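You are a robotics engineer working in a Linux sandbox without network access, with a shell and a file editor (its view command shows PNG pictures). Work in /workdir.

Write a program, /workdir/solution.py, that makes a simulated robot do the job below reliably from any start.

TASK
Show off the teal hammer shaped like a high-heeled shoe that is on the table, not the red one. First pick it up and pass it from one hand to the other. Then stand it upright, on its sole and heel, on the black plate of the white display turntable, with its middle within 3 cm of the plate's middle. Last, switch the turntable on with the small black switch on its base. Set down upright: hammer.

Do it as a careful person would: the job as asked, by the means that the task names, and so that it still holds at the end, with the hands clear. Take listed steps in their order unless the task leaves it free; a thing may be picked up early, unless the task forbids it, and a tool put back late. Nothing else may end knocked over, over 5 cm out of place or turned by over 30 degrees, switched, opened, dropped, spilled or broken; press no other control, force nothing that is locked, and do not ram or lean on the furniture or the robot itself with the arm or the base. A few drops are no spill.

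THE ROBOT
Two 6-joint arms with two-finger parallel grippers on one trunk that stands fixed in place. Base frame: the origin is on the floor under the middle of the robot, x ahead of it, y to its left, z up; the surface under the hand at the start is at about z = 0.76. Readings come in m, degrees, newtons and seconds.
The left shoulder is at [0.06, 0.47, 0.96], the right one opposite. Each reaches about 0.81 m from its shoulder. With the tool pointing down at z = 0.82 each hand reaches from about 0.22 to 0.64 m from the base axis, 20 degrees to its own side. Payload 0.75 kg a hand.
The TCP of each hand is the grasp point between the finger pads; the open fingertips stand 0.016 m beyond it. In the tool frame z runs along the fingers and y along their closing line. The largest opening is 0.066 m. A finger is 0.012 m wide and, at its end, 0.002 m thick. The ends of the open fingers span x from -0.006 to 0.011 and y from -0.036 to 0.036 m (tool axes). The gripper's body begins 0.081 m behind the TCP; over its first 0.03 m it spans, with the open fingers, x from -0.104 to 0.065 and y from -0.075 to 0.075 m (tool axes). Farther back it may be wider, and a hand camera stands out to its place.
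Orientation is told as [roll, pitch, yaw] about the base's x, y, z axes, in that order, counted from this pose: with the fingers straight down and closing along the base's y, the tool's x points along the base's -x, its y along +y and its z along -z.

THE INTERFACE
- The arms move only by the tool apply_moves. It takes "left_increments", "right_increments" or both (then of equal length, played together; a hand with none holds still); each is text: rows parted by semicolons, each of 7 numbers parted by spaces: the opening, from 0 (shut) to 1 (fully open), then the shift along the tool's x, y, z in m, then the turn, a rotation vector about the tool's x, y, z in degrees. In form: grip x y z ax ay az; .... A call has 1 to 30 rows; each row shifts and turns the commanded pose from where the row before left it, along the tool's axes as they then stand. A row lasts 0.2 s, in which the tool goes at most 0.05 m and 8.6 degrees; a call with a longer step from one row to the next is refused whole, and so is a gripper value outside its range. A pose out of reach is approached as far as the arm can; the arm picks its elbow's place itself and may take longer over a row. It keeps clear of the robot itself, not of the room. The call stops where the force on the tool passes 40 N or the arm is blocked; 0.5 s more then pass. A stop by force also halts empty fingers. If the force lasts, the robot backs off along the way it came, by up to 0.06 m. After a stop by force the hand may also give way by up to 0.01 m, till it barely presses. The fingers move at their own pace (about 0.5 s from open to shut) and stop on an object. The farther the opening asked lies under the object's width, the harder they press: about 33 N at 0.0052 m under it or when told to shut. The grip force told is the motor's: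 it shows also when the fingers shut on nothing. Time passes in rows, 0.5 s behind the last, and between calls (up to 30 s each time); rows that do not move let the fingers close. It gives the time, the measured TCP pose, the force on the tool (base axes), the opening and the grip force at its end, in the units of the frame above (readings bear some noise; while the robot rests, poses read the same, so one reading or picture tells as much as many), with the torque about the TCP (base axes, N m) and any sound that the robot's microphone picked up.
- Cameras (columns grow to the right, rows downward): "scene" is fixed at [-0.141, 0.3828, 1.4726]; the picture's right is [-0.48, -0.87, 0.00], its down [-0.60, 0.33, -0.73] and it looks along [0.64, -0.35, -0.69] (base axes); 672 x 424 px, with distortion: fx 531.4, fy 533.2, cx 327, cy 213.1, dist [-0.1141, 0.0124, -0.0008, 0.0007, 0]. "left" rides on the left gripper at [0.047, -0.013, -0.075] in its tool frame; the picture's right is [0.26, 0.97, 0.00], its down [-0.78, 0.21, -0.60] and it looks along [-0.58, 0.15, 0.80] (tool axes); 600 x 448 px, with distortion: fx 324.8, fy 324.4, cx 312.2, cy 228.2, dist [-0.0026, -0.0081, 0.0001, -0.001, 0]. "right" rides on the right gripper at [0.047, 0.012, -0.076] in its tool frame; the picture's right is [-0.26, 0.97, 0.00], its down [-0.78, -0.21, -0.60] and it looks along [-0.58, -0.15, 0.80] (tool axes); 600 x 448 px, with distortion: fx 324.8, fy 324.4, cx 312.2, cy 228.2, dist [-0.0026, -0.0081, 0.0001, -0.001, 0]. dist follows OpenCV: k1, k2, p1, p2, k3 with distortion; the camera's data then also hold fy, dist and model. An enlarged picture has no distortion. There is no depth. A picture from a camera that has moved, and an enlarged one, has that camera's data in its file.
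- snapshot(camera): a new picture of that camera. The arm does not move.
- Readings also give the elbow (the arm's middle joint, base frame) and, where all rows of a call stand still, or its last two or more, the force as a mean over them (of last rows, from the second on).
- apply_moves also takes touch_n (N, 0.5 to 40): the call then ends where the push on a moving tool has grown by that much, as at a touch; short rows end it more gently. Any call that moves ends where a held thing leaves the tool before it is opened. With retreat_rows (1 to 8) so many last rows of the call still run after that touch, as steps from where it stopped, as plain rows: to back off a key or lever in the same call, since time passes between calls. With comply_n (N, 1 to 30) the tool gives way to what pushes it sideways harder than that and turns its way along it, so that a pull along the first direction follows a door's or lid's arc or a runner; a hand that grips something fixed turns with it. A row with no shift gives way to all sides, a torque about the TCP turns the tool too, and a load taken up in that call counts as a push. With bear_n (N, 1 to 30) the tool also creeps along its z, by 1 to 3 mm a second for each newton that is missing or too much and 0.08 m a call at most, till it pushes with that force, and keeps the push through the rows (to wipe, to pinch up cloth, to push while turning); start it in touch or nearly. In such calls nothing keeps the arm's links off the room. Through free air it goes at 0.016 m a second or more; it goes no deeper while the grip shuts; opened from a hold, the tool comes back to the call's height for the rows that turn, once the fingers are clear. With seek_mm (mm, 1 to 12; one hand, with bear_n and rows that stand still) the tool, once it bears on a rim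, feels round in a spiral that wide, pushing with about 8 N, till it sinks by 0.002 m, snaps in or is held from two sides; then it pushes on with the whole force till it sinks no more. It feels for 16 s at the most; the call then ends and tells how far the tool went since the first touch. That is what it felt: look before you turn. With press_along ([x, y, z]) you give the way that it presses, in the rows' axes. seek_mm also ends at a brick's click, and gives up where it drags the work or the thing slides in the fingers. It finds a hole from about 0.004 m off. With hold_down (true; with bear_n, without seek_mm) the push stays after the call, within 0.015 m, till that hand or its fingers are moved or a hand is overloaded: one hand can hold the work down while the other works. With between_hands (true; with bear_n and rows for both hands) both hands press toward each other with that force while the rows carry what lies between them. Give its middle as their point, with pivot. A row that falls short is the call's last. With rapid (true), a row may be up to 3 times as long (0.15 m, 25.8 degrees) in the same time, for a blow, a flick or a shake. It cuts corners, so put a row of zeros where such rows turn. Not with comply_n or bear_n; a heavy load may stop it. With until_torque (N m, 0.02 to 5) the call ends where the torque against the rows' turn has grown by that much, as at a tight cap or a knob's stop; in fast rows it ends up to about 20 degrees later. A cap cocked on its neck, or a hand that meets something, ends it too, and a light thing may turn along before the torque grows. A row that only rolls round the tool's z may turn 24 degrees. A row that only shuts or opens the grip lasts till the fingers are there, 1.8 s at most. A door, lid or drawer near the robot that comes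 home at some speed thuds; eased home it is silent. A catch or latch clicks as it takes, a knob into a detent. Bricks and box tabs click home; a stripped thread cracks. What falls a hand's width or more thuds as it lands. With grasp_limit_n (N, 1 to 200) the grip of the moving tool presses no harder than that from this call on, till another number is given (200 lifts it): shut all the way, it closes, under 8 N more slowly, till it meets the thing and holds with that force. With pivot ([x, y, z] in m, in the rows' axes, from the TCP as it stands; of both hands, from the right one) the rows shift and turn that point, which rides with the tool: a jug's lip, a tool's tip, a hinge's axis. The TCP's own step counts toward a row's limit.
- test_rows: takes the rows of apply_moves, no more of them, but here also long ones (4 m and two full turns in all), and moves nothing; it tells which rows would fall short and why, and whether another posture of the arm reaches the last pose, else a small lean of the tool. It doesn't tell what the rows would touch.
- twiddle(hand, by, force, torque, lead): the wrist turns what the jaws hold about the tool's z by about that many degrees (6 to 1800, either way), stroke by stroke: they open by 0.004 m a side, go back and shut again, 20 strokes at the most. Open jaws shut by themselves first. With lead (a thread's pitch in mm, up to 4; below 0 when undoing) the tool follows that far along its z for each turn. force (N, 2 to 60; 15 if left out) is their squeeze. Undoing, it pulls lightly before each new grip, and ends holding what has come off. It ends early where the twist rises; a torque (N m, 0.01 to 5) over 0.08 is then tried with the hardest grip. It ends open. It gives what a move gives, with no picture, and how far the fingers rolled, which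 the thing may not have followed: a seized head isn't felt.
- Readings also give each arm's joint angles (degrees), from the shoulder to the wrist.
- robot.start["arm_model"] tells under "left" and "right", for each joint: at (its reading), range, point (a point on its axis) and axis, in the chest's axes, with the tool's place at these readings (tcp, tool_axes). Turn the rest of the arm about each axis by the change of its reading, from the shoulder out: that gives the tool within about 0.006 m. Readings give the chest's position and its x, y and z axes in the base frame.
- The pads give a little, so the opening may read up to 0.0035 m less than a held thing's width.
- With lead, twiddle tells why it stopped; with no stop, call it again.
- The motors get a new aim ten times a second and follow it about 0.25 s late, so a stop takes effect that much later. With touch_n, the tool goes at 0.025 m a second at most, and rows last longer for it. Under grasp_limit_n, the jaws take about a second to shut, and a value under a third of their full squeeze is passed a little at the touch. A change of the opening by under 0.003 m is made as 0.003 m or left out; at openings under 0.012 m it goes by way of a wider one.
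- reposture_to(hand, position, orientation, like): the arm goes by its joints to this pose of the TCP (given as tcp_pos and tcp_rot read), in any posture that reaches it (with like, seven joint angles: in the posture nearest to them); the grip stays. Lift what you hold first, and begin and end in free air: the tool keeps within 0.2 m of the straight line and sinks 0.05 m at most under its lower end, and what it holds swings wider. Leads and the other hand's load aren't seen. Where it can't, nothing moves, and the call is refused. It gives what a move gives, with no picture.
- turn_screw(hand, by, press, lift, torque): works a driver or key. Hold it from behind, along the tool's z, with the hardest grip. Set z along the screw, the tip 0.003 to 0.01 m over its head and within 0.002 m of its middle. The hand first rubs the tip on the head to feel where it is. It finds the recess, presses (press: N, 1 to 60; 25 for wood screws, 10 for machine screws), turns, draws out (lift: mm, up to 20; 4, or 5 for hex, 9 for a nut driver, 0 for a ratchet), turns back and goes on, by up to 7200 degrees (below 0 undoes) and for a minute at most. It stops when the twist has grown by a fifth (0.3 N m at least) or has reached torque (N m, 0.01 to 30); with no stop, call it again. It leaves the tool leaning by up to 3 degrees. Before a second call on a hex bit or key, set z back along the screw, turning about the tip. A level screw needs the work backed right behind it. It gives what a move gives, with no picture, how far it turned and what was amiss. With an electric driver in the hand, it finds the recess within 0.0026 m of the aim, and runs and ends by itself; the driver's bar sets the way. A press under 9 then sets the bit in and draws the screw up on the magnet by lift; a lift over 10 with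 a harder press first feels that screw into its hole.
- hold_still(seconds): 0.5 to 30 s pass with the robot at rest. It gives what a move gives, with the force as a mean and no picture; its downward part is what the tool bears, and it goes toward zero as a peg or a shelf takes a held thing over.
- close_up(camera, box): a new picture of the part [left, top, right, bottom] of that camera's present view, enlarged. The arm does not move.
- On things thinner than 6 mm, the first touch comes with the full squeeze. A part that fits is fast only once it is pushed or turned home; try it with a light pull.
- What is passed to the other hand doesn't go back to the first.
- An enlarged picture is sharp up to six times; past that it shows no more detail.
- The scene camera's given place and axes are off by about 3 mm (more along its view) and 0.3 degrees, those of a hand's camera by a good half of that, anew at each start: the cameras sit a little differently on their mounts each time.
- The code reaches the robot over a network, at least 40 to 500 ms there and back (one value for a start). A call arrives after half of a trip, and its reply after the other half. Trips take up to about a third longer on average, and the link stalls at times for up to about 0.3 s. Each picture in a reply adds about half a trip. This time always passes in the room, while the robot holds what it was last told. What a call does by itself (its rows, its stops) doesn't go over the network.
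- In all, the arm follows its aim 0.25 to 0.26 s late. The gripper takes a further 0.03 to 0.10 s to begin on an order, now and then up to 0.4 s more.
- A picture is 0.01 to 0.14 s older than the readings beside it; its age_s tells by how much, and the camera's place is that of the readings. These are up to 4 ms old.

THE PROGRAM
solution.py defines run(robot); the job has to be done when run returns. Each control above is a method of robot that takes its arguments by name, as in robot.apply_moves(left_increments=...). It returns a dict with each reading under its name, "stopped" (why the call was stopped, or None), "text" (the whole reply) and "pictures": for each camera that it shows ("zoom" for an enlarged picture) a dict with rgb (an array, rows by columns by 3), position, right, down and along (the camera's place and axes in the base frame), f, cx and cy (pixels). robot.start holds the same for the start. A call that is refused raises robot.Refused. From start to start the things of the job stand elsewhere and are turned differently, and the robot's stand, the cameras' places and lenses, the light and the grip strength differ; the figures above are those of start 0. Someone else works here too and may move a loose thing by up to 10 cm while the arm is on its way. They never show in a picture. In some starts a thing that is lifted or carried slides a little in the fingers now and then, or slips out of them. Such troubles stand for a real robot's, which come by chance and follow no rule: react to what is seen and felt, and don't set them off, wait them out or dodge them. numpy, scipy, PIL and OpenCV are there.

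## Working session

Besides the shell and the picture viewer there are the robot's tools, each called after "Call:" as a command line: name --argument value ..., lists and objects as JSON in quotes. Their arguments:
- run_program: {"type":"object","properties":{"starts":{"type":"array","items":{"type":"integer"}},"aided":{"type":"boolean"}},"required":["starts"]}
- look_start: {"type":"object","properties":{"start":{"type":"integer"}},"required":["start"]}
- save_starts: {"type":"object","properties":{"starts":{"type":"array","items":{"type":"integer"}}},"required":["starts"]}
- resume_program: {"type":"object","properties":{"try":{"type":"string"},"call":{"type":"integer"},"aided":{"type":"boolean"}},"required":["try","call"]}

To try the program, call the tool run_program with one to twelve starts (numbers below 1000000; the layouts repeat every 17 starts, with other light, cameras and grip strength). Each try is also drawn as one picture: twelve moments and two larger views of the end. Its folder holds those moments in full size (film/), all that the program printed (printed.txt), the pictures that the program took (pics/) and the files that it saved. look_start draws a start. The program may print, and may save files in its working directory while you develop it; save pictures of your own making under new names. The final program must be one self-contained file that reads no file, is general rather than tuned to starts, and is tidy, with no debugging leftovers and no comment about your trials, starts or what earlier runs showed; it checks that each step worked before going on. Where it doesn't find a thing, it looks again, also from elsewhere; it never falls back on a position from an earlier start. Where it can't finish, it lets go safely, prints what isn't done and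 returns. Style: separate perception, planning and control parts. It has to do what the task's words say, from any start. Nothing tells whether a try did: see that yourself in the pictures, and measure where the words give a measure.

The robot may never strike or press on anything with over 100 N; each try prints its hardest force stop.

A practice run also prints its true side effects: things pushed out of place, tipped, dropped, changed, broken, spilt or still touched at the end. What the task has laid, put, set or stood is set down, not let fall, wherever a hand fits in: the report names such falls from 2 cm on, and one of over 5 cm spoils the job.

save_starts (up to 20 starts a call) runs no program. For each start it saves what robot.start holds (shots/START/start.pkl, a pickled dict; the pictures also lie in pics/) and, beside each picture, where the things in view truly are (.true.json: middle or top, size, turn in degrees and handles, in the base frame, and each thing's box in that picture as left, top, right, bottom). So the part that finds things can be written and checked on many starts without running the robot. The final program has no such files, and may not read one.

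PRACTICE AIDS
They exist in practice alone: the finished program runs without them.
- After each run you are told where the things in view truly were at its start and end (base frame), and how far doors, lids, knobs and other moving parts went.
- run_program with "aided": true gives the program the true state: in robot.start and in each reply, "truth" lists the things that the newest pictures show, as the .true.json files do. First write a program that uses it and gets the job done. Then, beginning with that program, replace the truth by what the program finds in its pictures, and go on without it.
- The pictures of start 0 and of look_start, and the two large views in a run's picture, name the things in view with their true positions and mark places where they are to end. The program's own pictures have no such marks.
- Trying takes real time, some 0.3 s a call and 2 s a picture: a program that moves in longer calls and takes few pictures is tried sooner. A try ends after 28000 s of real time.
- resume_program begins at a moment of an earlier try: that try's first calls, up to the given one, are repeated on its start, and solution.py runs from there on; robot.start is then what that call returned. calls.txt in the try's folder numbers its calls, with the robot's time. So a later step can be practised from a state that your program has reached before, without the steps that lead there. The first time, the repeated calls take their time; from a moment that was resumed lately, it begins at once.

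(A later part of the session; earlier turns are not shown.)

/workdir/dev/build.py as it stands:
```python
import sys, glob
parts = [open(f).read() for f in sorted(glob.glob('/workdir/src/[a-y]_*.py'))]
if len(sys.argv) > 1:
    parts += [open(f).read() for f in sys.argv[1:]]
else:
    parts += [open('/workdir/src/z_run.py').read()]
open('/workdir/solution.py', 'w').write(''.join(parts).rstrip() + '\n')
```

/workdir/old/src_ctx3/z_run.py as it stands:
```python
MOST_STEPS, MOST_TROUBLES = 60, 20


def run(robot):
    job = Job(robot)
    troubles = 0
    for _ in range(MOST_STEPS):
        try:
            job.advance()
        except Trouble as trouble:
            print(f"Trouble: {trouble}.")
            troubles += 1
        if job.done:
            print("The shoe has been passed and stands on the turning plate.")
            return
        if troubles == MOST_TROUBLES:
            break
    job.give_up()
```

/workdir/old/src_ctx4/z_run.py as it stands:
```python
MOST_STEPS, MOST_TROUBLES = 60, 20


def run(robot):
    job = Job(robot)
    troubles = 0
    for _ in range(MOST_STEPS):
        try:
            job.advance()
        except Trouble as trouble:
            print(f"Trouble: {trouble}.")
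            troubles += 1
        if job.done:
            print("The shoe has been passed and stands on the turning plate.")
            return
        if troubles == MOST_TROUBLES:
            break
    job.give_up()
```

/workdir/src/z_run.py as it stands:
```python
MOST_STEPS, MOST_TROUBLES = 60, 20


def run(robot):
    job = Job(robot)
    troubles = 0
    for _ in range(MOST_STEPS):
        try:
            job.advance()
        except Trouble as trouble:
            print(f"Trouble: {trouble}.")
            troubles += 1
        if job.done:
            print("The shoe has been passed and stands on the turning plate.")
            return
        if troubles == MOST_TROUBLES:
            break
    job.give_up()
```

Call:
run_program --starts '[108,400,401,402,403,404,405,406,407,408,409,410]' --aided true

```text
start 108: the program ran to its end; ended at 102 s after 77 calls; force stops 0; side effects: none; picture: runs/027_start108/film.png
truly, at the start (base frame, m): shoe hammer middle [0.394, 0.372, 0.798], turned 0.0 degrees; turntable top top [0.47, 0.05, 0.801], turned 180.0 degrees; turntable switch middle [0.375, 0.051, 0.784], turned to -10.0 degrees (shut -10.0, open 10.0); turntable plate middle [0.47, 0.05, 0.797], turned to 0.0 degrees (shut 0.0, open 360.0); display turntable middle [0.45, 0.05, 0.776], turned 180.0 degrees; shoe hammer middle [0.326, -0.21, 0.798], turned 0.0 degrees; stock box lid middle [0.52, 0.745, 0.815], turned -98.0 degrees; stock box middle [0.52, 0.745, 0.79], turned -98.0 degrees
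truly, at the end (base frame, m): shoe hammer middle [0.486, 0.047, 0.839], turned 8.0 degrees; turntable top top [0.469, 0.051, 0.801], turned 109.0 degrees; turntable switch middle [0.374, 0.051, 0.784], turned to 10.0 degrees (shut -10.0, open 10.0); shoe hammer middle [0.326, -0.21, 0.798], turned 0.0 degrees; stock box lid middle [0.4, -0.476, 0.815], turned -89.0 degrees; stock box middle [0.4, -0.476, 0.79], turned -89.0 degrees
truly, parts that move: turntable switch turns from -10 (shut) to 10 (open) degrees: -10 at the start, -10 to 10 on the way, 10 at the end; turntable plate turns from 0 (shut) to 360 (open) degrees: 0 at the start, 0 to 45.5 on the way, 45.5 at the end
The shoe has been passed and stands on the turning plate.

start 400: the program ran to its end; ended at 109 s after 76 calls; force stops 0; side effects: none; picture: runs/027_start400/film.png
truly, at the start (base frame, m): shoe hammer middle [0.394, 0.186, 0.798], turned 0.0 degrees; turntable top top [0.47, 0.05, 0.801], turned 180.0 degrees; turntable switch middle [0.375, 0.051, 0.784], turned to -10.0 degrees (shut -10.0, open 10.0); shoe hammer middle [0.397, -0.21, 0.798], turned 0.0 degrees; turntable plate middle [0.47, 0.05, 0.797], turned to 0.0 degrees (shut 0.0, open 360.0); display turntable middle [0.45, 0.05, 0.776], turned 180.0 degrees; stock box lid middle [0.4, -0.476, 0.815], turned -89.0 degrees
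truly, at the end (base frame, m): shoe hammer middle [0.484, 0.05, 0.839], turned 5.0 degrees; turntable top top [0.47, 0.051, 0.801], turned 106.0 degrees; turntable switch middle [0.375, 0.051, 0.784], turned to 10.0 degrees (shut -10.0, open 10.0); shoe hammer middle [0.397, -0.21, 0.798], turned 0.0 degrees; stock box lid middle [0.4, -0.476, 0.815], turned -89.0 degrees; stock box middle [0.4, -0.476, 0.79], turned -89.0 degrees; turntable plate middle [0.47, 0.051, 0.797], turned to 286.8 degrees (shut 0.0, open 360.0); display turntable middle [0.45, 0.051, 0.776], turned 179.0 degrees
truly, parts that move: turntable switch turns from -10 (shut) to 10 (open) degrees: -10 at the start, -10 to 10 on the way, 10 at the end; turntable plate turns from 0 (shut) to 360 (open) degrees: 0 at the start, 0 to 286.8 on the way, 286.8 at the end
The shoe has been passed and stands on the turning plate.

start 401: the program ran to its end; ended at 81 s after 77 calls; force stops 0; side effects: none; picture: runs/027_start401/film.png
truly, at the start (base frame, m): shoe hammer middle [0.424, 0.227, 0.798], turned 0.0 degrees; turntable top top [0.47, 0.05, 0.801], turned 180.0 degrees; turntable switch middle [0.375, 0.051, 0.784], turned to -10.0 degrees (shut -10.0, open 10.0); turntable plate middle [0.47, 0.05, 0.797], turned to 0.0 degrees (shut 0.0, open 360.0); display turntable middle [0.45, 0.05, 0.776], turned 180.0 degrees; shoe hammer middle [0.435, -0.281, 0.798], turned 0.0 degrees
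truly, at the end (base frame, m): shoe hammer middle [0.475, 0.036, 0.839], turned -59.0 degrees; turntable top top [0.47, 0.051, 0.801], turned 41.0 degrees; turntable switch middle [0.375, 0.051, 0.784], turned to 10.0 degrees (shut -10.0, open 10.0); shoe hammer middle [0.435, -0.281, 0.798], turned 0.0 degrees; stock box lid middle [0.4, -0.476, 0.815], turned -89.0 degrees; stock box middle [0.4, -0.476, 0.79], turned -89.0 degrees; turntable plate middle [0.47, 0.051, 0.797], turned to 222.1 degrees (shut 0.0, open 360.0); display turntable middle [0.45, 0.051, 0.776], turned 179.0 degrees
truly, parts that move: turntable switch turns from -10 (shut) to 10 (open) degrees: -10 at the start, -10 to 10 on the way, 10 at the end; turntable plate turns from 0 (shut) to 360 (open) degrees: 0 at the start, 0 to 222.1 on the way, 222.1 at the end
The shoe has been passed and stands on the turning plate.

start 402: the program ran to its end; ended at 94 s after 82 calls; force stops 0; side effects: none; picture: runs/027_start402/film.png
truly, at the start (base frame, m): shoe hammer middle [0.462, 0.32, 0.798], turned 0.0 degrees; turntable top top [0.47, 0.05, 0.801], turned 180.0 degrees; turntable switch middle [0.375, 0.051, 0.784], turned to -10.0 degrees (shut -10.0, open 10.0); shoe hammer middle [0.435, -0.128, 0.798], turned 0.0 degrees; turntable plate middle [0.47, 0.05, 0.797], turned to 0.0 degrees (shut 0.0, open 360.0); display turntable middle [0.45, 0.05, 0.776], turned 180.0 degrees
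truly, at the end (base frame, m): shoe hammer middle [0.477, 0.041, 0.839], turned -44.0 degrees; turntable top top [0.47, 0.051, 0.801], turned 57.0 degrees; turntable switch middle [0.375, 0.051, 0.784], turned to 10.0 degrees (shut -10.0, open 10.0); stock box lid middle [0.4, -0.476, 0.815], turned -89.0 degrees; shoe hammer middle [0.435, -0.128, 0.798], turned 0.0 degrees; stock box middle [0.4, -0.476, 0.79], turned -89.0 degrees; turntable plate middle [0.47, 0.051, 0.797], turned to 238.0 degrees (shut 0.0, open 360.0); display turntable middle [0.45, 0.051, 0.776], turned 179.0 degrees
truly, parts that move: turntable switch turns from -10 (shut) to 10 (open) degrees: -10 at the start, -10 to 10 on the way, 10 at the end; turntable plate turns from 0 (shut) to 360 (open) degrees: 0 at the start, 0 to 238 on the way, 238 at the end
The shoe has been passed and stands on the turning plate.

start 403: the program ran to its end; ended at 95 s after 89 calls; force stops 0; side effects: none; picture: runs/027_start403/film.png
truly, at the start (base frame, m): shoe hammer middle [0.526, 0.269, 0.798], turned 0.0 degrees; turntable top top [0.47, 0.05, 0.801], turned 180.0 degrees; turntable switch middle [0.375, 0.051, 0.784], turned to -10.0 degrees (shut -10.0, open 10.0); shoe hammer middle [0.435, -0.112, 0.798], turned 0.0 degrees; turntable plate middle [0.47, 0.05, 0.797], turned to 0.0 degrees (shut 0.0, open 360.0); display turntable middle [0.45, 0.05, 0.776], turned 180.0 degrees
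truly, at the end (base frame, m): shoe hammer middle [0.476, 0.036, 0.839], turned -65.0 degrees; turntable top top [0.47, 0.05, 0.801], turned 36.0 degrees; turntable switch middle [0.375, 0.051, 0.784], turned to 10.0 degrees (shut -10.0, open 10.0); stock box lid middle [0.4, -0.476, 0.815], turned -89.0 degrees; shoe hammer middle [0.435, -0.112, 0.798], turned 0.0 degrees; stock box middle [0.4, -0.476, 0.79], turned -89.0 degrees; turntable plate middle [0.47, 0.05, 0.797], turned to 216.5 degrees (shut 0.0, open 360.0); display turntable middle [0.45, 0.051, 0.776], turned 179.0 degrees
truly, parts that move: turntable switch turns from -10 (shut) to 10 (open) degrees: -10 at the start, -10 to 10 on the way, 10 at the end; turntable plate turns from 0 (shut) to 360 (open) degrees: 0 at the start, 0 to 216.5 on the way, 216.5 at the end
Trouble: the shoe isn't seen where it was.
The shoe has been passed and stands on the turning plate.

start 404: the program ran to its end; ended at 123 s after 81 calls; force stops 0; side effects: none; picture: runs/027_start404/film.png
truly, at the start (base frame, m): shoe hammer middle [0.481, 0.278, 0.798], turned 0.0 degrees; turntable top top [0.47, 0.05, 0.801], turned 180.0 degrees; turntable switch middle [0.375, 0.051, 0.784], turned to -10.0 degrees (shut -10.0, open 10.0); turntable plate middle [0.47, 0.05, 0.797], turned to 0.0 degrees (shut 0.0, open 360.0); shoe hammer middle [0.435, -0.239, 0.798], turned 0.0 degrees; display turntable middle [0.45, 0.05, 0.776], turned 180.0 degrees
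truly, at the end (base frame, m): shoe hammer middle [0.482, 0.057, 0.839], turned 37.0 degrees; turntable top top [0.47, 0.05, 0.801], turned 129.0 degrees; turntable switch middle [0.375, 0.05, 0.784], turned to 10.0 degrees (shut -10.0, open 10.0); shoe hammer middle [0.435, -0.239, 0.798], turned 0.0 degrees; stock box lid middle [0.4, -0.476, 0.815], turned -89.0 degrees; stock box middle [0.4, -0.476, 0.79], turned -89.0 degrees; turntable plate middle [0.47, 0.05, 0.797], turned to 309.3 degrees (shut 0.0, open 360.0); display turntable middle [0.45, 0.05, 0.776], turned 180.0 degrees
truly, parts that move: turntable switch turns from -10 (shut) to 10 (open) degrees: -10 at the start, -10 to 10 on the way, 10 at the end; turntable plate turns from 0 (shut) to 360 (open) degrees: 0 at the start, 0 to 309.3 on the way, 309.3 at the end
The shoe has been passed and stands on the turning plate.

start 405: the program ran to its end; ended at 87 s after 77 calls; force stops 0; side effects: none; picture: runs/027_start405/film.png
truly, at the start (base frame, m): shoe hammer middle [0.482, 0.227, 0.798], turned 0.0 degrees; turntable top top [0.47, 0.1, 0.801], turned 180.0 degrees; turntable switch middle [0.375, 0.101, 0.784], turned to -10.0 degrees (shut -10.0, open 10.0); turntable plate middle [0.47, 0.1, 0.797], turned to 0.0 degrees (shut 0.0, open 360.0); display turntable middle [0.45, 0.1, 0.776], turned 180.0 degrees; shoe hammer middle [0.435, -0.198, 0.798], turned 0.0 degrees; stock box lid middle [0.4, -0.426, 0.815], turned -89.0 degrees
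truly, at the end (base frame, m): shoe hammer middle [0.474, 0.089, 0.839], turned -74.0 degrees; turntable top top [0.469, 0.101, 0.801], turned 45.0 degrees; turntable switch middle [0.374, 0.101, 0.784], turned to 10.0 degrees (shut -10.0, open 10.0); stock box lid middle [0.4, -0.426, 0.815], turned -89.0 degrees; shoe hammer middle [0.435, -0.198, 0.798], turned 0.0 degrees; stock box middle [0.4, -0.426, 0.79], turned -89.0 degrees; turntable plate middle [0.469, 0.101, 0.797], turned to 225.7 degrees (shut 0.0, open 360.0); display turntable middle [0.449, 0.101, 0.776], turned 179.0 degrees
truly, parts that move: turntable switch turns from -10 (shut) to 10 (open) degrees: -10 at the start, -10 to 10 on the way, 10 at the end; turntable plate turns from 0 (shut) to 360 (open) degrees: 0 at the start, 0 to 225.7 on the way, 225.7 at the end
The shoe has been passed and stands on the turning plate.

start 406: the program ran to its end; ended at 118 s after 87 calls; force stops 0; side effects: none; picture: runs/027_start406/film.png
truly, at the start (base frame, m): shoe hammer middle [0.437, 0.18, 0.798], turned 0.0 degrees; turntable top top [0.47, 0.05, 0.801], turned 180.0 degrees; turntable switch middle [0.375, 0.051, 0.784], turned to -10.0 degrees (shut -10.0, open 10.0); shoe hammer middle [0.435, -0.166, 0.798], turned 0.0 degrees; turntable plate middle [0.47, 0.05, 0.797], turned to 0.0 degrees (shut 0.0, open 360.0); display turntable middle [0.45, 0.05, 0.776], turned 180.0 degrees
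truly, at the end (base frame, m): shoe hammer middle [0.483, 0.046, 0.839], turned -19.0 degrees; turntable top top [0.47, 0.05, 0.801], turned 83.0 degrees; turntable switch middle [0.375, 0.051, 0.784], turned to 10.0 degrees (shut -10.0, open 10.0); shoe hammer middle [0.435, -0.166, 0.798], turned 0.0 degrees; stock box lid middle [0.4, -0.476, 0.815], turned -89.0 degrees; stock box middle [0.4, -0.476, 0.79], turned -89.0 degrees; turntable plate middle [0.47, 0.05, 0.797], turned to 263.0 degrees (shut 0.0, open 360.0); display turntable middle [0.45, 0.051, 0.776], turned 180.0 degrees
truly, parts that move: turntable switch turns from -10 (shut) to 10 (open) degrees: -10 at the start, -10 to 10 on the way, 10 at the end; turntable plate turns from 0 (shut) to 360 (open) degrees: 0 at the start, 0 to 263 on the way, 263 at the end
Trouble: the shoe isn't seen where it was.
The shoe has been passed and stands on the turning plate.

start 407: the program ran to its end; ended at 104 s after 92 calls; force stops 0; side effects: none; picture: runs/027_start407/film.png
truly, at the start (base frame, m): shoe hammer middle [0.347, 0.387, 0.798], turned 0.0 degrees; turntable top top [0.47, 0.05, 0.801], turned 180.0 degrees; turntable switch middle [0.375, 0.051, 0.784], turned to -10.0 degrees (shut -10.0, open 10.0); turntable plate middle [0.47, 0.05, 0.797], turned to 0.0 degrees (shut 0.0, open 360.0); display turntable middle [0.45, 0.05, 0.776], turned 180.0 degrees; shoe hammer middle [0.435, -0.177, 0.798], turned 0.0 degrees; stock box lid middle [0.52, 0.745, 0.815], turned -98.0 degrees
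truly, at the end (base frame, m): shoe hammer middle [0.479, 0.039, 0.839], turned -58.0 degrees; turntable top top [0.469, 0.051, 0.801], turned 52.0 degrees; turntable switch middle [0.374, 0.052, 0.784], turned to 10.0 degrees (shut -10.0, open 10.0); stock box lid middle [0.4, -0.476, 0.815], turned -89.0 degrees; shoe hammer middle [0.435, -0.177, 0.798], turned 0.0 degrees; stock box middle [0.4, -0.476, 0.79], turned -89.0 degrees; turntable plate middle [0.469, 0.051, 0.797], turned to 232.7 degrees (shut 0.0, open 360.0); display turntable middle [0.449, 0.051, 0.776], turned 179.0 degrees
truly, parts that move: turntable switch turns from -10 (shut) to 10 (open) degrees: -10 at the start, -10 to 10 on the way, 10 at the end; turntable plate turns from 0 (shut) to 360 (open) degrees: 0 at the start, 0 to 232.7 on the way, 232.7 at the end
Trouble: the shoe isn't seen where it was.
The shoe has been passed and stands on the turning plate.

start 408: the program ran to its end; ended at 89 s after 79 calls; force stops 0; side effects: none; picture: runs/027_start408/film.png
truly, at the start (base frame, m): shoe hammer middle [0.384, 0.336, 0.798], turned 0.0 degrees; turntable top top [0.47, 0.1, 0.801], turned 180.0 degrees; turntable switch middle [0.375, 0.101, 0.784], turned to -10.0 degrees (shut -10.0, open 10.0); turntable plate middle [0.47, 0.1, 0.797], turned to 0.0 degrees (shut 0.0, open 360.0); display turntable middle [0.45, 0.1, 0.776], turned 180.0 degrees; shoe hammer middle [0.435, -0.24, 0.798], turned 0.0 degrees
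truly, at the end (base frame, m): shoe hammer middle [0.467, 0.086, 0.839], turned -112.0 degrees; turntable top top [0.47, 0.101, 0.801], turned 27.0 degrees; turntable switch middle [0.375, 0.101, 0.784], turned to 10.0 degrees (shut -10.0, open 10.0); stock box lid middle [0.4, -0.426, 0.815], turned -89.0 degrees; shoe hammer middle [0.435, -0.24, 0.798], turned 0.0 degrees; stock box middle [0.4, -0.426, 0.79], turned -89.0 degrees; turntable plate middle [0.47, 0.101, 0.797], turned to 207.9 degrees (shut 0.0, open 360.0); display turntable middle [0.45, 0.101, 0.776], turned 179.0 degrees
truly, parts that move: turntable switch turns from -10 (shut) to 10 (open) degrees: -10 at the start, -10 to 10 on the way, 10 at the end; turntable plate turns from 0 (shut) to 360 (open) degrees: 0 at the start, -0.3 to 207.9 on the way, 207.9 at the end
The shoe has been passed and stands on the turning plate.

start 409: the program ran to its end; ended at 93 s after 81 calls; force stops 0; side effects: none; picture: runs/027_start409/film.png
truly, at the start (base frame, m): shoe hammer middle [0.474, 0.321, 0.798], turned 0.0 degrees; turntable top top [0.47, 0.05, 0.801], turned 180.0 degrees; turntable switch middle [0.375, 0.051, 0.784], turned to -10.0 degrees (shut -10.0, open 10.0); turntable plate middle [0.47, 0.05, 0.797], turned to 0.0 degrees (shut 0.0, open 360.0); display turntable middle [0.45, 0.05, 0.776], turned 180.0 degrees; shoe hammer middle [0.435, -0.293, 0.798], turned 0.0 degrees
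truly, at the end (base frame, m): shoe hammer middle [0.479, 0.04, 0.839], turned -41.0 degrees; turntable top top [0.47, 0.051, 0.801], turned 60.0 degrees; turntable switch middle [0.375, 0.051, 0.784], turned to 10.0 degrees (shut -10.0, open 10.0); shoe hammer middle [0.435, -0.293, 0.798], turned 0.0 degrees; stock box lid middle [0.4, -0.476, 0.815], turned -89.0 degrees; stock box middle [0.4, -0.476, 0.79], turned -89.0 degrees; turntable plate middle [0.47, 0.051, 0.797], turned to 241.0 degrees (shut 0.0, open 360.0); display turntable middle [0.45, 0.051, 0.776], turned 179.0 degrees
truly, parts that move: turntable switch turns from -10 (shut) to 10 (open) degrees: -10 at the start, -10 to 10 on the way, 10 at the end; turntable plate turns from 0 (shut) to 360 (open) degrees: 0 at the start, 0 to 241 on the way, 241 at the end
The shoe has been passed and stands on the turning plate.

start 410: the program ran to its end; ended at 81 s after 79 calls; force stops 0; side effects: none; picture: runs/027_start410/film.png
truly, at the start (base frame, m): shoe hammer middle [0.399, 0.331, 0.798], turned 0.0 degrees; turntable top top [0.47, 0.15, 0.801], turned 180.0 degrees; turntable switch middle [0.375, 0.151, 0.784], turned to -10.0 degrees (shut -10.0, open 10.0); shoe hammer middle [0.487, -0.11, 0.798], turned 0.0 degrees; turntable plate middle [0.47, 0.15, 0.797], turned to 0.0 degrees (shut 0.0, open 360.0); display turntable middle [0.45, 0.15, 0.776], turned 180.0 degrees; stock box lid middle [0.4, -0.376, 0.815], turned -89.0 degrees; stock box middle [0.4, -0.376, 0.79], turned -89.0 degrees
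truly, at the end (base frame, m): shoe hammer middle [0.467, 0.135, 0.839], turned -103.0 degrees; turntable top top [0.47, 0.151, 0.801], turned 17.0 degrees; turntable switch middle [0.375, 0.151, 0.784], turned to 10.0 degrees (shut -10.0, open 10.0); stock box lid middle [0.4, -0.376, 0.815], turned -89.0 degrees; stock box middle [0.4, -0.376, 0.79], turned -89.0 degrees; turntable plate middle [0.47, 0.151, 0.797], turned to 197.5 degrees (shut 0.0, open 360.0); display turntable middle [0.45, 0.151, 0.776], turned 180.0 degrees; shoe hammer middle [0.487, -0.11, 0.798], turned 0.0 degrees
truly, parts that move: turntable switch turns from -10 (shut) to 10 (open) degrees: -10 at the start, -10 to 10 on the way, 10 at the end; turntable plate turns from 0 (shut) to 360 (open) degrees: 0 at the start, -0.4 to 197.5 on the way, 197.5 at the end
The shoe has been passed and stands on the turning plate.
```

```bash
cd /workdir && python3 dev/sum.py 027 2>&1 | tail -60; python3 dev/build.py; wc solution.py; ls src
```

```text
027_start108 7:PICK-l 19:PASS 36:PUT-r 60:SWITCH 77:END
027_start400 7:PICK-l 20:PASS 36:PUT-r 59:SWITCH 76:END
027_start401 7:PICK-l 19:PASS 36:PUT-r 60:SWITCH 77:END
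027_start402 7:PICK-l 22:PASS 43:PUT-r 65:SWITCH 82:END
027_start403 7:PICK-l 9:(shoe 0.10) 9:!the shoe isn't seen where it was! 17:PICK-l 29:slidl[4, 0, 13] 29:PASS 46:PUT-r 69:SWITCH 89:END
027_start404 7:PICK-l 20:PASS 39:PUT-r 63:SWITCH 81:END
027_start405 7:PICK-l 20:PASS 37:PUT-r 60:SWITCH 77:END
027_start406 7:PICK-l 9:(shoe 0.25) 9:!the shoe isn't seen where it was! 17:PICK-l 31:PASS 48:PUT-r 51:(tt 0.00) 70:SWITCH 87:END
027_start407 7:PICK-l 11:(shoe 0.00) 11:!the shoe isn't seen where it was! 19:PICK-l 31:PASS 34:PASS 50:PUT-r 74:SWITCH 92:END
027_start408 7:PICK-l 19:slidl[0, 0, 14] 19:PASS 36:PUT-r 38:slidr[-7, 0, 5] 39:PUT-r 62:SWITCH 79:END
027_start409 7:PICK-l 23:PASS 40:PUT-r 62:SWITCH 81:END
027_start410 7:PICK-l 20:PASS 37:PUT-r 60:SWITCH 79:END
 1399  8099 67569 solution.py
a_geometry.py
b_mesh.py
c_vision.py
d_search.py
e_kinematics.py
f_planner.py
g_control.py
z_run.py
```

```bash
cd /workdir && sed -n 1,520p solution.py
```

```text
"""Pass the teal shoe hammer from hand to hand, stand it on the turntable and switch that on."""
from contextlib import suppress
from dataclasses import dataclass
from itertools import product

import cv2
import numpy as np
from scipy.spatial.transform import Rotation

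# ======================================================================================
# Geometry: poses are 4 x 4 matrices, angles are degrees unless said otherwise
# ======================================================================================

UP = np.array([0.0, 0.0, 1.0])


def unit(vector):
    vector = np.asarray(vector, float)
    return vector / max(np.linalg.norm(vector), 1e-12)


def pose(position=(0, 0, 0), turn=(0, 0, 0)):
    """Pose from a position and either a rotation vector or a rotation matrix."""
    turn = np.asarray(turn, float)
    result = np.eye(4)
    result[:3, :3] = turn if turn.ndim == 2 else Rotation.from_rotvec(turn, degrees=True).as_matrix()
    result[:3, 3] = position
    return result


def inverse(a):
    return np.linalg.inv(a)


def apply(a, points):
    return np.asarray(points, float) @ a[:3, :3].T + a[:3, 3]


def shifted(a, offset):
    return pose(offset) @ a


def turned(a, turn, about):
    """The pose turned by a rotation vector (outer axes) about a point."""
    about = np.asarray(about, float)
    return pose(about, turn) @ pose(-about) @ a


def turn_between(a, b):
    """Rotation vector (outer axes) that takes the orientation of a to that of b."""
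    return Rotation.from_matrix(b[:3, :3] @ a[:3, :3].T).as_rotvec(degrees=True)


def difference(a, b):
    """Distance and angle between two poses."""
    return np.linalg.norm(b[:3, 3] - a[:3, 3]), np.linalg.norm(turn_between(a, b))


def close(a, b, distance, angle):
    return all(np.less(difference(a, b), (distance, angle)))


def blend(a, b, share):
    return shifted(turned(a, share * turn_between(a, b), a[:3, 3]), share * (b[:3, 3] - a[:3, 3]))


def heading(vector):
    return np.degrees(np.arctan2(vector[1], vector[0]))


def flat_distance(a, b):
    return np.hypot(a[0] - b[0], a[1] - b[1])


def angle_between(u, v):
    return np.degrees(np.arccos(np.clip(unit(u) @ unit(v), -1, 1)))


# ======================================================================================
# Shapes of the things and of the hand
# ======================================================================================

# Colour classes. Where two meet, the border is looked for in the later one's shade. PLAIN faces
# have no shade of their own, and borders of MIXED faces are ignored.
NOTHING, PLAIN, BLACK, GREY, WHITE, TEAL, RED, MIXED = range(8)


class Mesh:
    """Triangles with a colour class each, and the edges between them."""

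    def __init__(self, *parts):
        vertices, faces, colours = [], [], []
        for part_vertices, part_faces, part_colours in parts:
            faces.append(part_faces + sum(map(len, vertices)))
            vertices.append(part_vertices)
            colours.append(part_colours)
        self.vertices, self.faces, self.colours = map(np.concatenate, (vertices, faces, colours))
        self.middle = (self.vertices.min(0) + self.vertices.max(0)) / 2
        beside = {}
        for number, face in enumerate(self.faces.tolist()):
            for ends in zip(face, face[1:] + face[:1]):
                beside.setdefault(tuple(sorted(ends)), []).append(number)
        self.edges = np.array(list(beside))
        self.edge_faces = np.array([(both[0], both[-1]) for both in beside.values()])


def loft(rings, colours, closed=True):
    """Skin over a row of rings of points; colours broadcast over (band, side)."""
    rings = np.asarray(rings, float)
    count, size = rings.shape[:2]
    sides = size if closed else size - 1
    band, side = np.mgrid[:count - 1, :sides]
    a, b = band * size + side, band * size + (side + 1) % size
    faces = np.stack([a, b, b + size, a, b + size, a + size], -1).reshape(-1, 3)
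    return rings.reshape(-1, 3), faces, np.broadcast_to(colours, a.shape).repeat(2)


def lathe(profile, colours, sides, place=np.eye(4), stretch=1.0):
    """Body of revolution about z from rows of (radius, height)."""
    angles = np.arange(sides) * 2 * np.pi / sides
    rings = [[(stretch * r * np.cos(t), r * np.sin(t), z) for t in angles] for r, z in profile]
    return loft(apply(place, rings), np.reshape(colours, (-1, 1)))


def block(low, high, colour, place=np.eye(4)):
    low, high = np.array(low), np.array(high)
    middle = (low + high) / 2
    rim = [(low[0], low[1]), (high[0], low[1]), (high[0], high[1]), (low[0], high[1])]
    rings = [[(*middle[:2], low[2])] * 4, [(*xy, low[2]) for xy in rim],
             [(*xy, high[2]) for xy in rim], [(*middle[:2], high[2])] * 4]
    return loft(apply(place, rings), colour)


def shoe_mesh(body, insole):
    """The hammer in mm: x towards the toe, z up, the origin on the ground under its middle."""
    x, half, top = np.array([
        (-84.0, 3.7, 75.9), (-81.4, 9.6, 75.9), (-71.2, 14.6, 73.3), (-61.1, 15.1, 70.9), (-51.9, 14.5, 66.9),
        (-42.8, 13.7, 61.6), (-30.6, 12.0, 51.1), (-19.8, 13.0, 40.2), (-9.5, 14.4, 29.6), (1.2, 16.1, 20.3),
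        (11.8, 20.8, 12.4), (19.5, 22.2, 8.6), (30.4, 23.3, 6.8), (41.7, 22.7, 6.8), (52.9, 19.3, 6.8),
        (64.1, 14.7, 7.1), (75.6, 8.9, 9.1), (84.0, 2.9, 11.3)]).T
    section = (1, 0.3, 0), (-1, 0.3, 0), (-1, 0, 1.2), (-1, 0, 6.8), (1, 0, 6.8), (1, 0, 1.2)
    sole = np.array([[(a + depth * np.sin(slope), side * (w - inset), z - depth * np.cos(slope))
                      for side, inset, depth in section]
                     for a, w, z, slope in zip(x, half, top, np.arctan(np.gradient(top, x)))])
    sole = loft(np.concatenate([sole[:1] * [1, 0, 1], sole]) / 1000, [insole, insole, PLAIN, PLAIN, PLAIN, insole])
    arcs = (11.9, 0), (11.9, 27.3), (20, 26.3), (31, 24.9), (42, 22.7), (53, 19.3), (64, 15), (75, 10), (81.1, 4.3)
    toe = [[(a, (np.interp(a, x, half) + 0.3) * np.cos(t), np.interp(a, x, top) - 1.5 + h * np.sin(t))
            for t in np.linspace(0, np.pi, 9)] for a, h in arcs]
    toe = loft(np.array(toe) / 1000, np.array([PLAIN] + [body] * 7)[:, None], closed=False)
    post = ((0, 0), (8, 0), (11.4, 2.1), (11.1, 10.1), (8.9, 17.8), (8.9, 25.2), (7.6, 25.5), (8.2, 34), (10.8, 48),
            (15, 60))
    heel = np.array([[(r * np.cos(t) - 68.2 - z / 50, r * np.sin(t), z) for t in np.arange(12) * np.pi / 6]
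                     for r, z in post])
    heel[-1, :, 2] = np.interp(heel[-1, :, 0], x, top) - 6.8
    heel = loft(heel / 1000, np.array([BLACK] * 4 + [PLAIN] * 2 + [body] * 3)[:, None])
    flower = lathe([(0, -0.005), (0.02, -0.003), (0.02, 0.002), (0, 0.005)], MIXED, 10,
                   pose((0.024, 0, 0.033), (0, 10, 0)))
    label = lathe([(0.009, 0), (0, 0.0002)], PLAIN, 16, pose((-0.0648, 0, 0.0732), (0, 12.3, 0)), stretch=1.5)
    return Mesh(sole, toe, heel, flower, label)


def turntable_mesh(rocked=10):
    """The turntable: x towards the switch, z up, the origin on the ground under the plate's middle."""
    base = lathe([(0.078, 0), (0.078, 0.031), (0, 0.031)], WHITE, 32)
    plate = lathe([(0.0755, 0.032), (0.0755, 0.041), (0, 0.041)], GREY, 32)
    tab = block((0.07, -0.0272, 0.0005), (0.1178, 0.0272, 0.018), WHITE)
    rocker = block((-0.0076, -0.0145, 0), (0.0076, 0.0145, 0.005), PLAIN, pose((0.095, 0, 0.021), (rocked, 0, 0)))
    return Mesh(base, plate, tab, rocker)


def finger_mesh(opening):
    """The ends of both fingers in the tool's frame."""
    rings = np.array([[(3.5, 0.8, 16.2)] * 4,
                      [(-1.5, 0, 16.2), (8.4, 0, 16.2), (8.4, 1.5, 16.2), (-1.5, 1.5, 16.2)],
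                      [(-9.5, 0, -25), (16.9, 0, -25), (16.9, 18.6, -25), (-9.5, 18.6, -25)]]) / 1000
    return Mesh(*(loft((rings + [0, opening / 2 + 0.0002, 0]) * [1, side, 1], BLACK) for side in (1, -1)))


def taper(near, far):
    """The 8 corners of a body between two rectangles, each given as (x0, x1, y0, y1, z)."""
    return [(x, y, z) for x0, x1, y0, y1, z in (near, far) for x, y in ((x0, y0), (x1, y0), (x1, y1), (x0, y1))]


def beam(a, b, half):
    along = unit(b - a)
    across = unit(np.cross(UP, along) + [1e-6, 0, 0])
    place = pose(a, np.column_stack([across, np.cross(along, across), along]))
    return apply(place, taper((-half, half, -half, half, -half), (-half, half, -half, half, np.linalg.norm(b - a))))


def hand_parts(opening):
    """Convex parts that enclose a gripper, in the tool's frame: fingers, rail, cameras and wrist."""
    finger = np.array(taper((-23, 30, 0, 42, -81), (-1.5, 8.4, 0, 1.5, 16.2))) / 1000 + [0, opening / 2, 0]
    boxes = [(-28, 35, -75, 75, -111, -81), (35, 65, -25, 25, -95, -66), (-110, -28, -24, 24, -135, -81),
             (-36, 30, -32, 32, -225, -111)]
    body = np.array([taper((*box[:4], box[4]), (*box[:4], box[5])) for box in boxes]) / 1000
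    return np.concatenate([[finger, finger * [1, -1, 1]], body])


PART_EDGES = np.array([(k + lid, (k + 1) % 4 + lid) for k in range(4) for lid in (0, 4)] + [(k, k + 4) for k in range(4)])
PART_FACES = np.array([(0, 1, 2), (4, 5, 6)] + [(k, (k + 1) % 4, k + 4) for k in range(4)])


def edge_points(parts, count=9):
    """Points along the edges of convex parts, by part."""
    shares = np.linspace(0, 1, count)[:, None]
    ends = parts[:, PART_EDGES]
    return (ends[:, :, :1] * (1 - shares) + ends[:, :, 1:] * shares).reshape(len(parts), -1, 3)


def planes(parts):
    """Outward normals and offsets of the six faces of each convex part."""
    a, b, c = np.moveaxis(parts[:, PART_FACES], 2, 0)
    normals = np.cross(b - a, c - a)
    normals *= np.sign(np.sum(normals * (a - parts.mean(1)[:, None]), -1, keepdims=True))
    normals /= np.linalg.norm(normals, axis=-1, keepdims=True)
    return normals, np.sum(normals * a, -1, keepdims=True)


def gap_to_parts(parts, points):
    """Least distance, rather too small than too large, from points to convex parts; below 0 inside."""
    normals, offsets = planes(parts)
    return (normals @ points.reshape(-1, 3).T - offsets).max(1).min()


def screened(faces, points, margin):
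    """Which points are hidden from the origin by convex parts, given by their planes."""
    normals, offsets = faces
    rates = normals @ points.T
    crossings = (offsets + margin) / np.where(np.abs(rates) < 1e-9, 1e-9, rates)
    enter = np.where(rates < 0, crossings, 0).max(1, initial=0)
    leave = np.where(rates < 0, 1, crossings).min(1, initial=1)
    return (enter < leave).any(0)


def gap_between(parts, others):
    return min(gap_to_parts(parts, edge_points(others)), gap_to_parts(others, edge_points(parts)))


SHOE_PARTS = np.array([taper((-80, -58, -11, 11, 0), (-83, -55, -14, 14, 74)),
                       taper((-5, 15, -18, 18, 10), (-65, -50, -15, 15, 70)),
                       taper((10, 78, -19, 19, 0), (8, 45, -20, 20, 33))]) / 1000
SHOE, RED_SHOE, TURNTABLE = shoe_mesh(TEAL, WHITE), shoe_mesh(RED, PLAIN), turntable_mesh()
TABLE_HEIGHT = 0.76
PLATE_RADIUS, PLATE_HEIGHT = 0.0755, 0.041


# ======================================================================================
# Perception
# ======================================================================================

class View:
    """One picture, its camera, the robot's parts that may be in the way, and each pixel's shades."""

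    def __init__(self, picture, correction=np.eye(4), screens=np.zeros((0, 8, 3))):
        self.focal = np.array([picture["f"], picture.get("fy", picture["f"])], float)
        self.centre = np.array([picture["cx"], picture["cy"]], float)
        axes = np.column_stack([picture["right"], picture["down"], picture["along"]])
        self.pose = correction @ pose(picture["position"], Rotation.from_matrix(axes).as_matrix())
        self.rgb = np.ascontiguousarray(picture["rgb"], np.uint8)
        self.size = np.array(self.rgb.shape[1::-1])
        self.distortion = np.array(picture.get("dist", np.zeros(5)), float)
        smooth = cv2.GaussianBlur(self.rgb.astype(np.float32), (0, 0), 0.7)
        red, green, blue = np.moveaxis(smooth, -1, 0)
        cool = np.minimum(green, blue) - red - np.maximum(0, blue - 1.35 * green)
        self.shades = np.dstack([np.clip((90 - smooth.max(-1)) / 70, 0, 1),
                                 np.clip(0.77 - 2.3 * (red - blue) / (red + 20), 0, 1),
                                 smooth.min(-1) / 160,
                                 np.clip(3.0 * cool / (green + 25), 0, 1),
                                 np.clip(3.0 * (red - np.maximum(green, blue)) / (red + 20) - 0.8, 0, 1)])
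        self.screens = planes(apply(inverse(self.pose), screens))

    def pixels(self, local):
        """Pixels of points given in the camera's frame."""
        flat = local[..., :2] / np.maximum(local[..., 2:], 1e-4)
        return flat * self.focal + self.centre

    def rays(self, pixels):
        flat = (np.asarray(pixels, float) - self.centre) / self.focal
        return np.concatenate([flat, np.ones_like(flat[..., :1])], -1)

    def distorted(self, pixels):
        """Where ideal pixels lie in the picture as it was taken."""
        x, y = np.moveaxis((pixels - self.centre) / self.focal, -1, 0)
        k1, k2, p1, p2, k3 = self.distortion
        r2 = x * x + y * y
        gain = 1 + r2 * (k1 + r2 * (k2 + r2 * k3))
        bent = np.stack([x * gain + 2 * p1 * x * y + p2 * (r2 + 2 * x * x),
                         y * gain + 2 * p2 * x * y + p1 * (r2 + 2 * y * y)], -1)
        return np.where(r2[..., None] < 2.0, bent * self.focal + self.centre, -99.0)

    def locate(self, points):
        """Where points of the room lie in the picture as it was taken."""
        return self.distorted(self.pixels(apply(inverse(self.pose), points)))

    def point_at(self, pixel, height):
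        """The point at a height that a pixel of the picture shows; None if it looks away from that height."""
        ideal = np.asarray(pixel, float)
        for _ in range(6):
            ideal = ideal + pixel - self.distorted(ideal)
        ray = self.pose[:3, :3] @ self.rays(ideal)
        reach = (height - self.pose[2, 3]) / ray[2]
        return self.pose[:3, 3] + reach * ray if reach > 0 else None

    def contains(self, pixels, margin=2):
        real = self.distorted(pixels)
        return np.all((real >= margin) & (real < self.size - 1 - margin), -1)

    def shows(self, local):
        """Which points, given in the camera's frame, lie in the picture with nothing known in the way."""
        return self.contains(self.pixels(local), 3) & ~screened(self.screens, local, 0.002)

    def sample(self, colours, paths):
        """The shade of each path's colour along that path of ideal pixels."""
        real = self.distorted(paths).astype(np.float32)
        values = cv2.remap(self.shades, real, None, cv2.INTER_LINEAR, borderMode=cv2.BORDER_REPLICATE)
        return values[np.arange(len(paths)), :, colours - BLACK]


def cast(triangles, colours, rays):
    """Colour class and depth of the nearest triangle (camera frame) along each ray."""
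    a, b, c = triangles.transpose(1, 0, 2)
    planes = np.stack([np.cross(b, c), np.cross(c, a), np.cross(a, b)])
    volume = np.sum(a * planes[0], -1)
    real = np.abs(volume) > 1e-13
    planes = (planes[:, real] / volume[real, None]).astype(np.float32)
    u, v, w = (rays.astype(np.float32) @ plane.T for plane in planes)
    nearness = np.where((u >= 0) & (v >= 0) & (w >= 0), u + v + w, 0)
    best = nearness.argmax(1)
    nearest = nearness[np.arange(len(rays)), best]
    return np.where(nearest > 0, colours[real][best], NOTHING), 1 / np.maximum(nearest, 1e-6)


@dataclass
class Outline:
    """Points on the visible borders of a thing's coloured faces."""
    points: np.ndarray      # in the thing's frame
    normals: np.ndarray     # in the picture, pointing out of the coloured face
    colours: np.ndarray
    shown: float            # share of the borders that neither the robot hides nor the frame cuts off


def outline(mesh, in_camera, view, count=260):
    local = apply(in_camera, mesh.vertices)
    triangles = local[mesh.faces]
    facing = np.sum(triangles[:, 0] * np.cross(triangles[:, 1], triangles[:, 2]), -1) > 0
    first, second = mesh.edge_faces.T
    border = (first == second) | (facing[first] != facing[second]) | (mesh.colours[first] != mesh.colours[second])
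    edges = mesh.edges[border & (local[mesh.edges, 2].min(1) > 0.01)]
    ends = view.pixels(local[edges])
    along = ends[:, 1] - ends[:, 0]
    lengths = np.linalg.norm(along, axis=1)
    reach = np.cumsum(np.minimum(lengths, 200) * view.contains(ends, -100).any(1))
    if not len(reach) or reach[-1] < 1:
        return None
    marks = (np.arange(2 * count) + 0.5) * reach[-1] / (2 * count)
    which = np.searchsorted(reach, marks)
    shares = 1 - ((reach[which] - marks) / np.minimum(lengths[which], 200))[:, None]
    points = mesh.vertices[edges[which, 0]] * (1 - shares) + mesh.vertices[edges[which, 1]] * shares
    seen = apply(in_camera, points)
    pixels = view.pixels(seen)
    normals = along[which, ::-1] * [1, -1] / lengths[which, None]
    (ahead, ahead_depth), (behind, behind_depth) = (
        cast(triangles, mesh.colours, view.rays(pixels + side * 0.3 * normals)) for side in (1, -1))
    colours = np.maximum(ahead, behind)
    real = (ahead != behind) & (colours > PLAIN) & (colours < MIXED)
    real &= np.minimum(ahead_depth, behind_depth) > seen[:, 2] - 0.002
    good = real & view.shows(seen)
    normals = np.where((ahead == colours)[:, None], -normals, normals)
    return Outline(points[good], normals[good], colours[good], good.sum() / real.sum()) if good.sum() > 5 else None


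def find_borders(view, pixels, line, reach):
    """For each outline point: how far along its normal the picture's border lies, and how sharp it is."""
    step = max(0.5, reach / 12)
    offsets = np.arange(-18, 19) * step
    path = pixels[:, None] + offsets[None, :, None] * line.normals[:, None]
    profile = view.sample(line.colours, path)
    drop = (profile[:, :-4] + profile[:, 1:-3] - profile[:, 3:-1] - profile[:, 4:]) / 2
    offsets = offsets[2:-2]
    best = np.argmax((np.minimum(drop, 0.6) + 0.1 * drop) * np.exp(-0.5 * (offsets / (1.2 * reach)) ** 2), 1)
    rows = np.arange(len(pixels))
    for _ in range(3):
        best = np.clip(best, 1, len(offsets) - 2)
        best = best + np.argmax(drop[rows[:, None], best[:, None] + [-1, 0, 1]], 1) - 1
    best = np.clip(best, 1, len(offsets) - 2)
    before, peak, after = (drop[rows, best + k] for k in (-1, 0, 1))
    between = np.clip(0.5 * (before - after) / np.minimum(before - 2 * peak + after, -1e-6), -1, 1)
    return offsets[best] + between * step, peak


@dataclass
class Fit:
    """Where a thing was seen, and how well its outline met the picture."""
    pose: np.ndarray
    match: float            # share of the shown outline that lies on a border in the picture
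    shown: float            # share of the outline that is in sight, summed over the views

    @property
    def merit(self):
        return self.match * min(2 * self.shown, 1.0) ** 0.5

    def passes(self, match):
        return self.match > match and self.shown > 0.2


NO_FIT = Fit(np.eye(4), 0.0, 0.0)
FOUND, TRACKED = 0.62, 0.5      # the match that a search must reach, and a fit near a known pose


@dataclass
class Leeway:
    """How far a guess may be off along and about the axes of a frame; by default the base's, at the thing's middle."""
    shift: tuple
    turn: tuple
    frame: np.ndarray = None


def align(mesh, guess, views, leeway, reaches=(12, 9, 6, 4, 3, 2.5, 2.5), start=None):
    """Move a thing's pose till its outline lies on the borders in the views, looking less far in each round."""
    frame = pose(apply(guess, mesh.middle)) if leeway.frame is None else leeway.frame
    axes, middle = frame[:3, :3], apply(inverse(guess), frame[:3, 3])
    scale = np.concatenate([np.broadcast_to(leeway.shift, 3), np.broadcast_to(leeway.turn, 3)])
    fit = Fit(guess if start is None else start, 0.0, 0.0)
    for reach in reaches:
        pivot = apply(fit.pose, middle)
        slopes, gaps, sharp, shown = [np.zeros((0, 6))], [np.zeros(0)], [np.zeros(0)], 0.0
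        for view in views:
            to_camera = inverse(view.pose)
            line = outline(mesh, to_camera @ fit.pose, view)
            if line is None:
                continue
            shown += line.shown
            points = apply(fit.pose, line.points)
            local = apply(to_camera, points)
            gap, sharpness = find_borders(view, view.pixels(local), line, reach)
            flat = line.normals * view.focal / local[:, 2:]
            push = np.column_stack([flat, -np.sum(flat * local[:, :2], 1) / local[:, 2]]) @ view.pose[:3, :3].T
            slopes.append(np.hstack([push @ axes, np.radians(np.cross(points - pivot, push)) @ axes]) * scale)
            gaps.append(gap)
            sharp.append(sharpness)
        slopes, gaps, sharp = map(np.concatenate, (slopes, gaps, sharp))
        if len(gaps) < 15:
            return NO_FIT
        drift = np.concatenate([(pivot - frame[:3, 3]) @ axes, turn_between(guess, fit.pose) @ axes]) / scale
        step = np.zeros(6)
        for tolerance in reach * np.array([1.0, 0.6, 0.4, 0.3]):
            weights = np.clip(sharp / 0.15 - 0.5, 0, 1) / (1 + ((gaps - slopes @ step) / tolerance) ** 2) ** 2
            weighted = slopes.T * weights / reach ** 2
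            step = np.linalg.solve(weighted @ slopes + np.eye(6), weighted @ gaps - drift)
        match = np.mean((sharp > 0.1) & (np.abs(gaps - slopes @ step) < 0.7 * reach))
        shift, turn = (step * scale).reshape(2, 3) @ axes.T
        fit = Fit(shifted(turned(fit.pose, turn, pivot), shift), match, shown)
    return fit


def slide(mesh, guess, view, radius):
    """Slide the guess across the picture to where its outline has the most contrast."""
    in_camera = inverse(view.pose) @ guess
    line = outline(mesh, in_camera, view, 70)
    if line is None or len(line.points) < 12:
        return 0.0, guess
    local = apply(in_camera, line.points)
    step = max(1.5, radius / 12)
    grid = np.mgrid[-radius:radius + 0.1:step, -radius:radius + 0.1:step].reshape(2, -1).T
    pixels = view.distorted(view.pixels(local))
    contrast = 0
    for side in (1, -1):
        column, row = np.moveaxis((pixels - side * max(2.0, step) * line.normals)[:, None] + grid + 0.5, -1, 0).astype(int)
        column, row = np.clip(column, 0, view.size[0] - 1), np.clip(row, 0, view.size[1] - 1)
        contrast = contrast + side * view.shades[row, column, line.colours[:, None] - BLACK]
    scores = np.clip(contrast, -0.4, 0.4).mean(0) / 0.4
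    best = scores.argmax()
    offset = view.pose[:3, :2] @ (grid[best] / view.focal) * np.median(local[:, 2])
    return scores[best] * line.shown ** 0.25, shifted(guess, offset)


def lowest(shoe):
    return apply(shoe, SHOE.vertices)[:, 2].min()


def resting(up):
    """The shoe at rest on the ground under the origin, with this direction of its own pointing up."""
    across = unit(np.cross(up, (1, 0, 0)))
    lying = pose(turn=np.array([np.cross(across, unit(up)), across, unit(up)]))
    return shifted(lying, [*-apply(lying, SHOE.middle)[:2], -lowest(lying)])


UPRIGHT = [np.eye(4)]
LEANING = [resting((0, side * 0.26, 0.97)) for side in (1, -1)]       # from which it rocks upright
ON_ITS_SIDE = [resting((0.13, side * 0.99, 0.07)) for side in (1, -1)]
FALLEN = ON_ITS_SIDE + [resting((-0.39, 0, -0.92))]
PROPPED = [resting(up) for side in (1, -1) for up in (                # with one end on the turntable
    (side * 0.31, 0, 0.95), (-0.2, side * 0.85, -0.5), (-0.3, side * 0.95, 0), (0.5, side * 0.85, 0))]
TOE_AND_HEEL = np.array([(0.052, 0, 0.016), (-0.069, 0, 0.045)])
LEVEL = Leeway((0.02, 0.02, 0.001), (0.5, 0.5, 15))
ANYHOW = Leeway((0.02, 0.02, 0.006), (15, 15, 15))
NEAR_REACHES = (20, 14, 9, 6, 4.5, 4.5)


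def best(fits):
    return max(fits, key=lambda fit: fit.merit, default=NO_FIT)


def leading(scored, count):
    return [guess for _, guess in sorted(scored, key=lambda entry: -entry[0])[:count]]


def pixel_span(view, point, length):
    return length * view.focal[0] / np.linalg.norm(point - view.pose[:3, 3])


def search_turntable(view):
    """Best fit of the turntable anywhere on the table."""
    spots = [np.array([x, y, TABLE_HEIGHT]) for x in np.arange(0.28, 0.75, 0.08) for y in np.arange(-0.56, 0.6, 0.08)]
    rough = [slide(TURNTABLE, pose(spot, (0, 0, 180)), view, pixel_span(view, spot, 0.05))
             for spot in spots if view.contains(view.pixels(apply(inverse(view.pose), spot)), -20)]
    scored = []
    for guess in leading(rough, 2):
        spot = view.point_at(view.locate(guess[:3, 3]), TABLE_HEIGHT)
```

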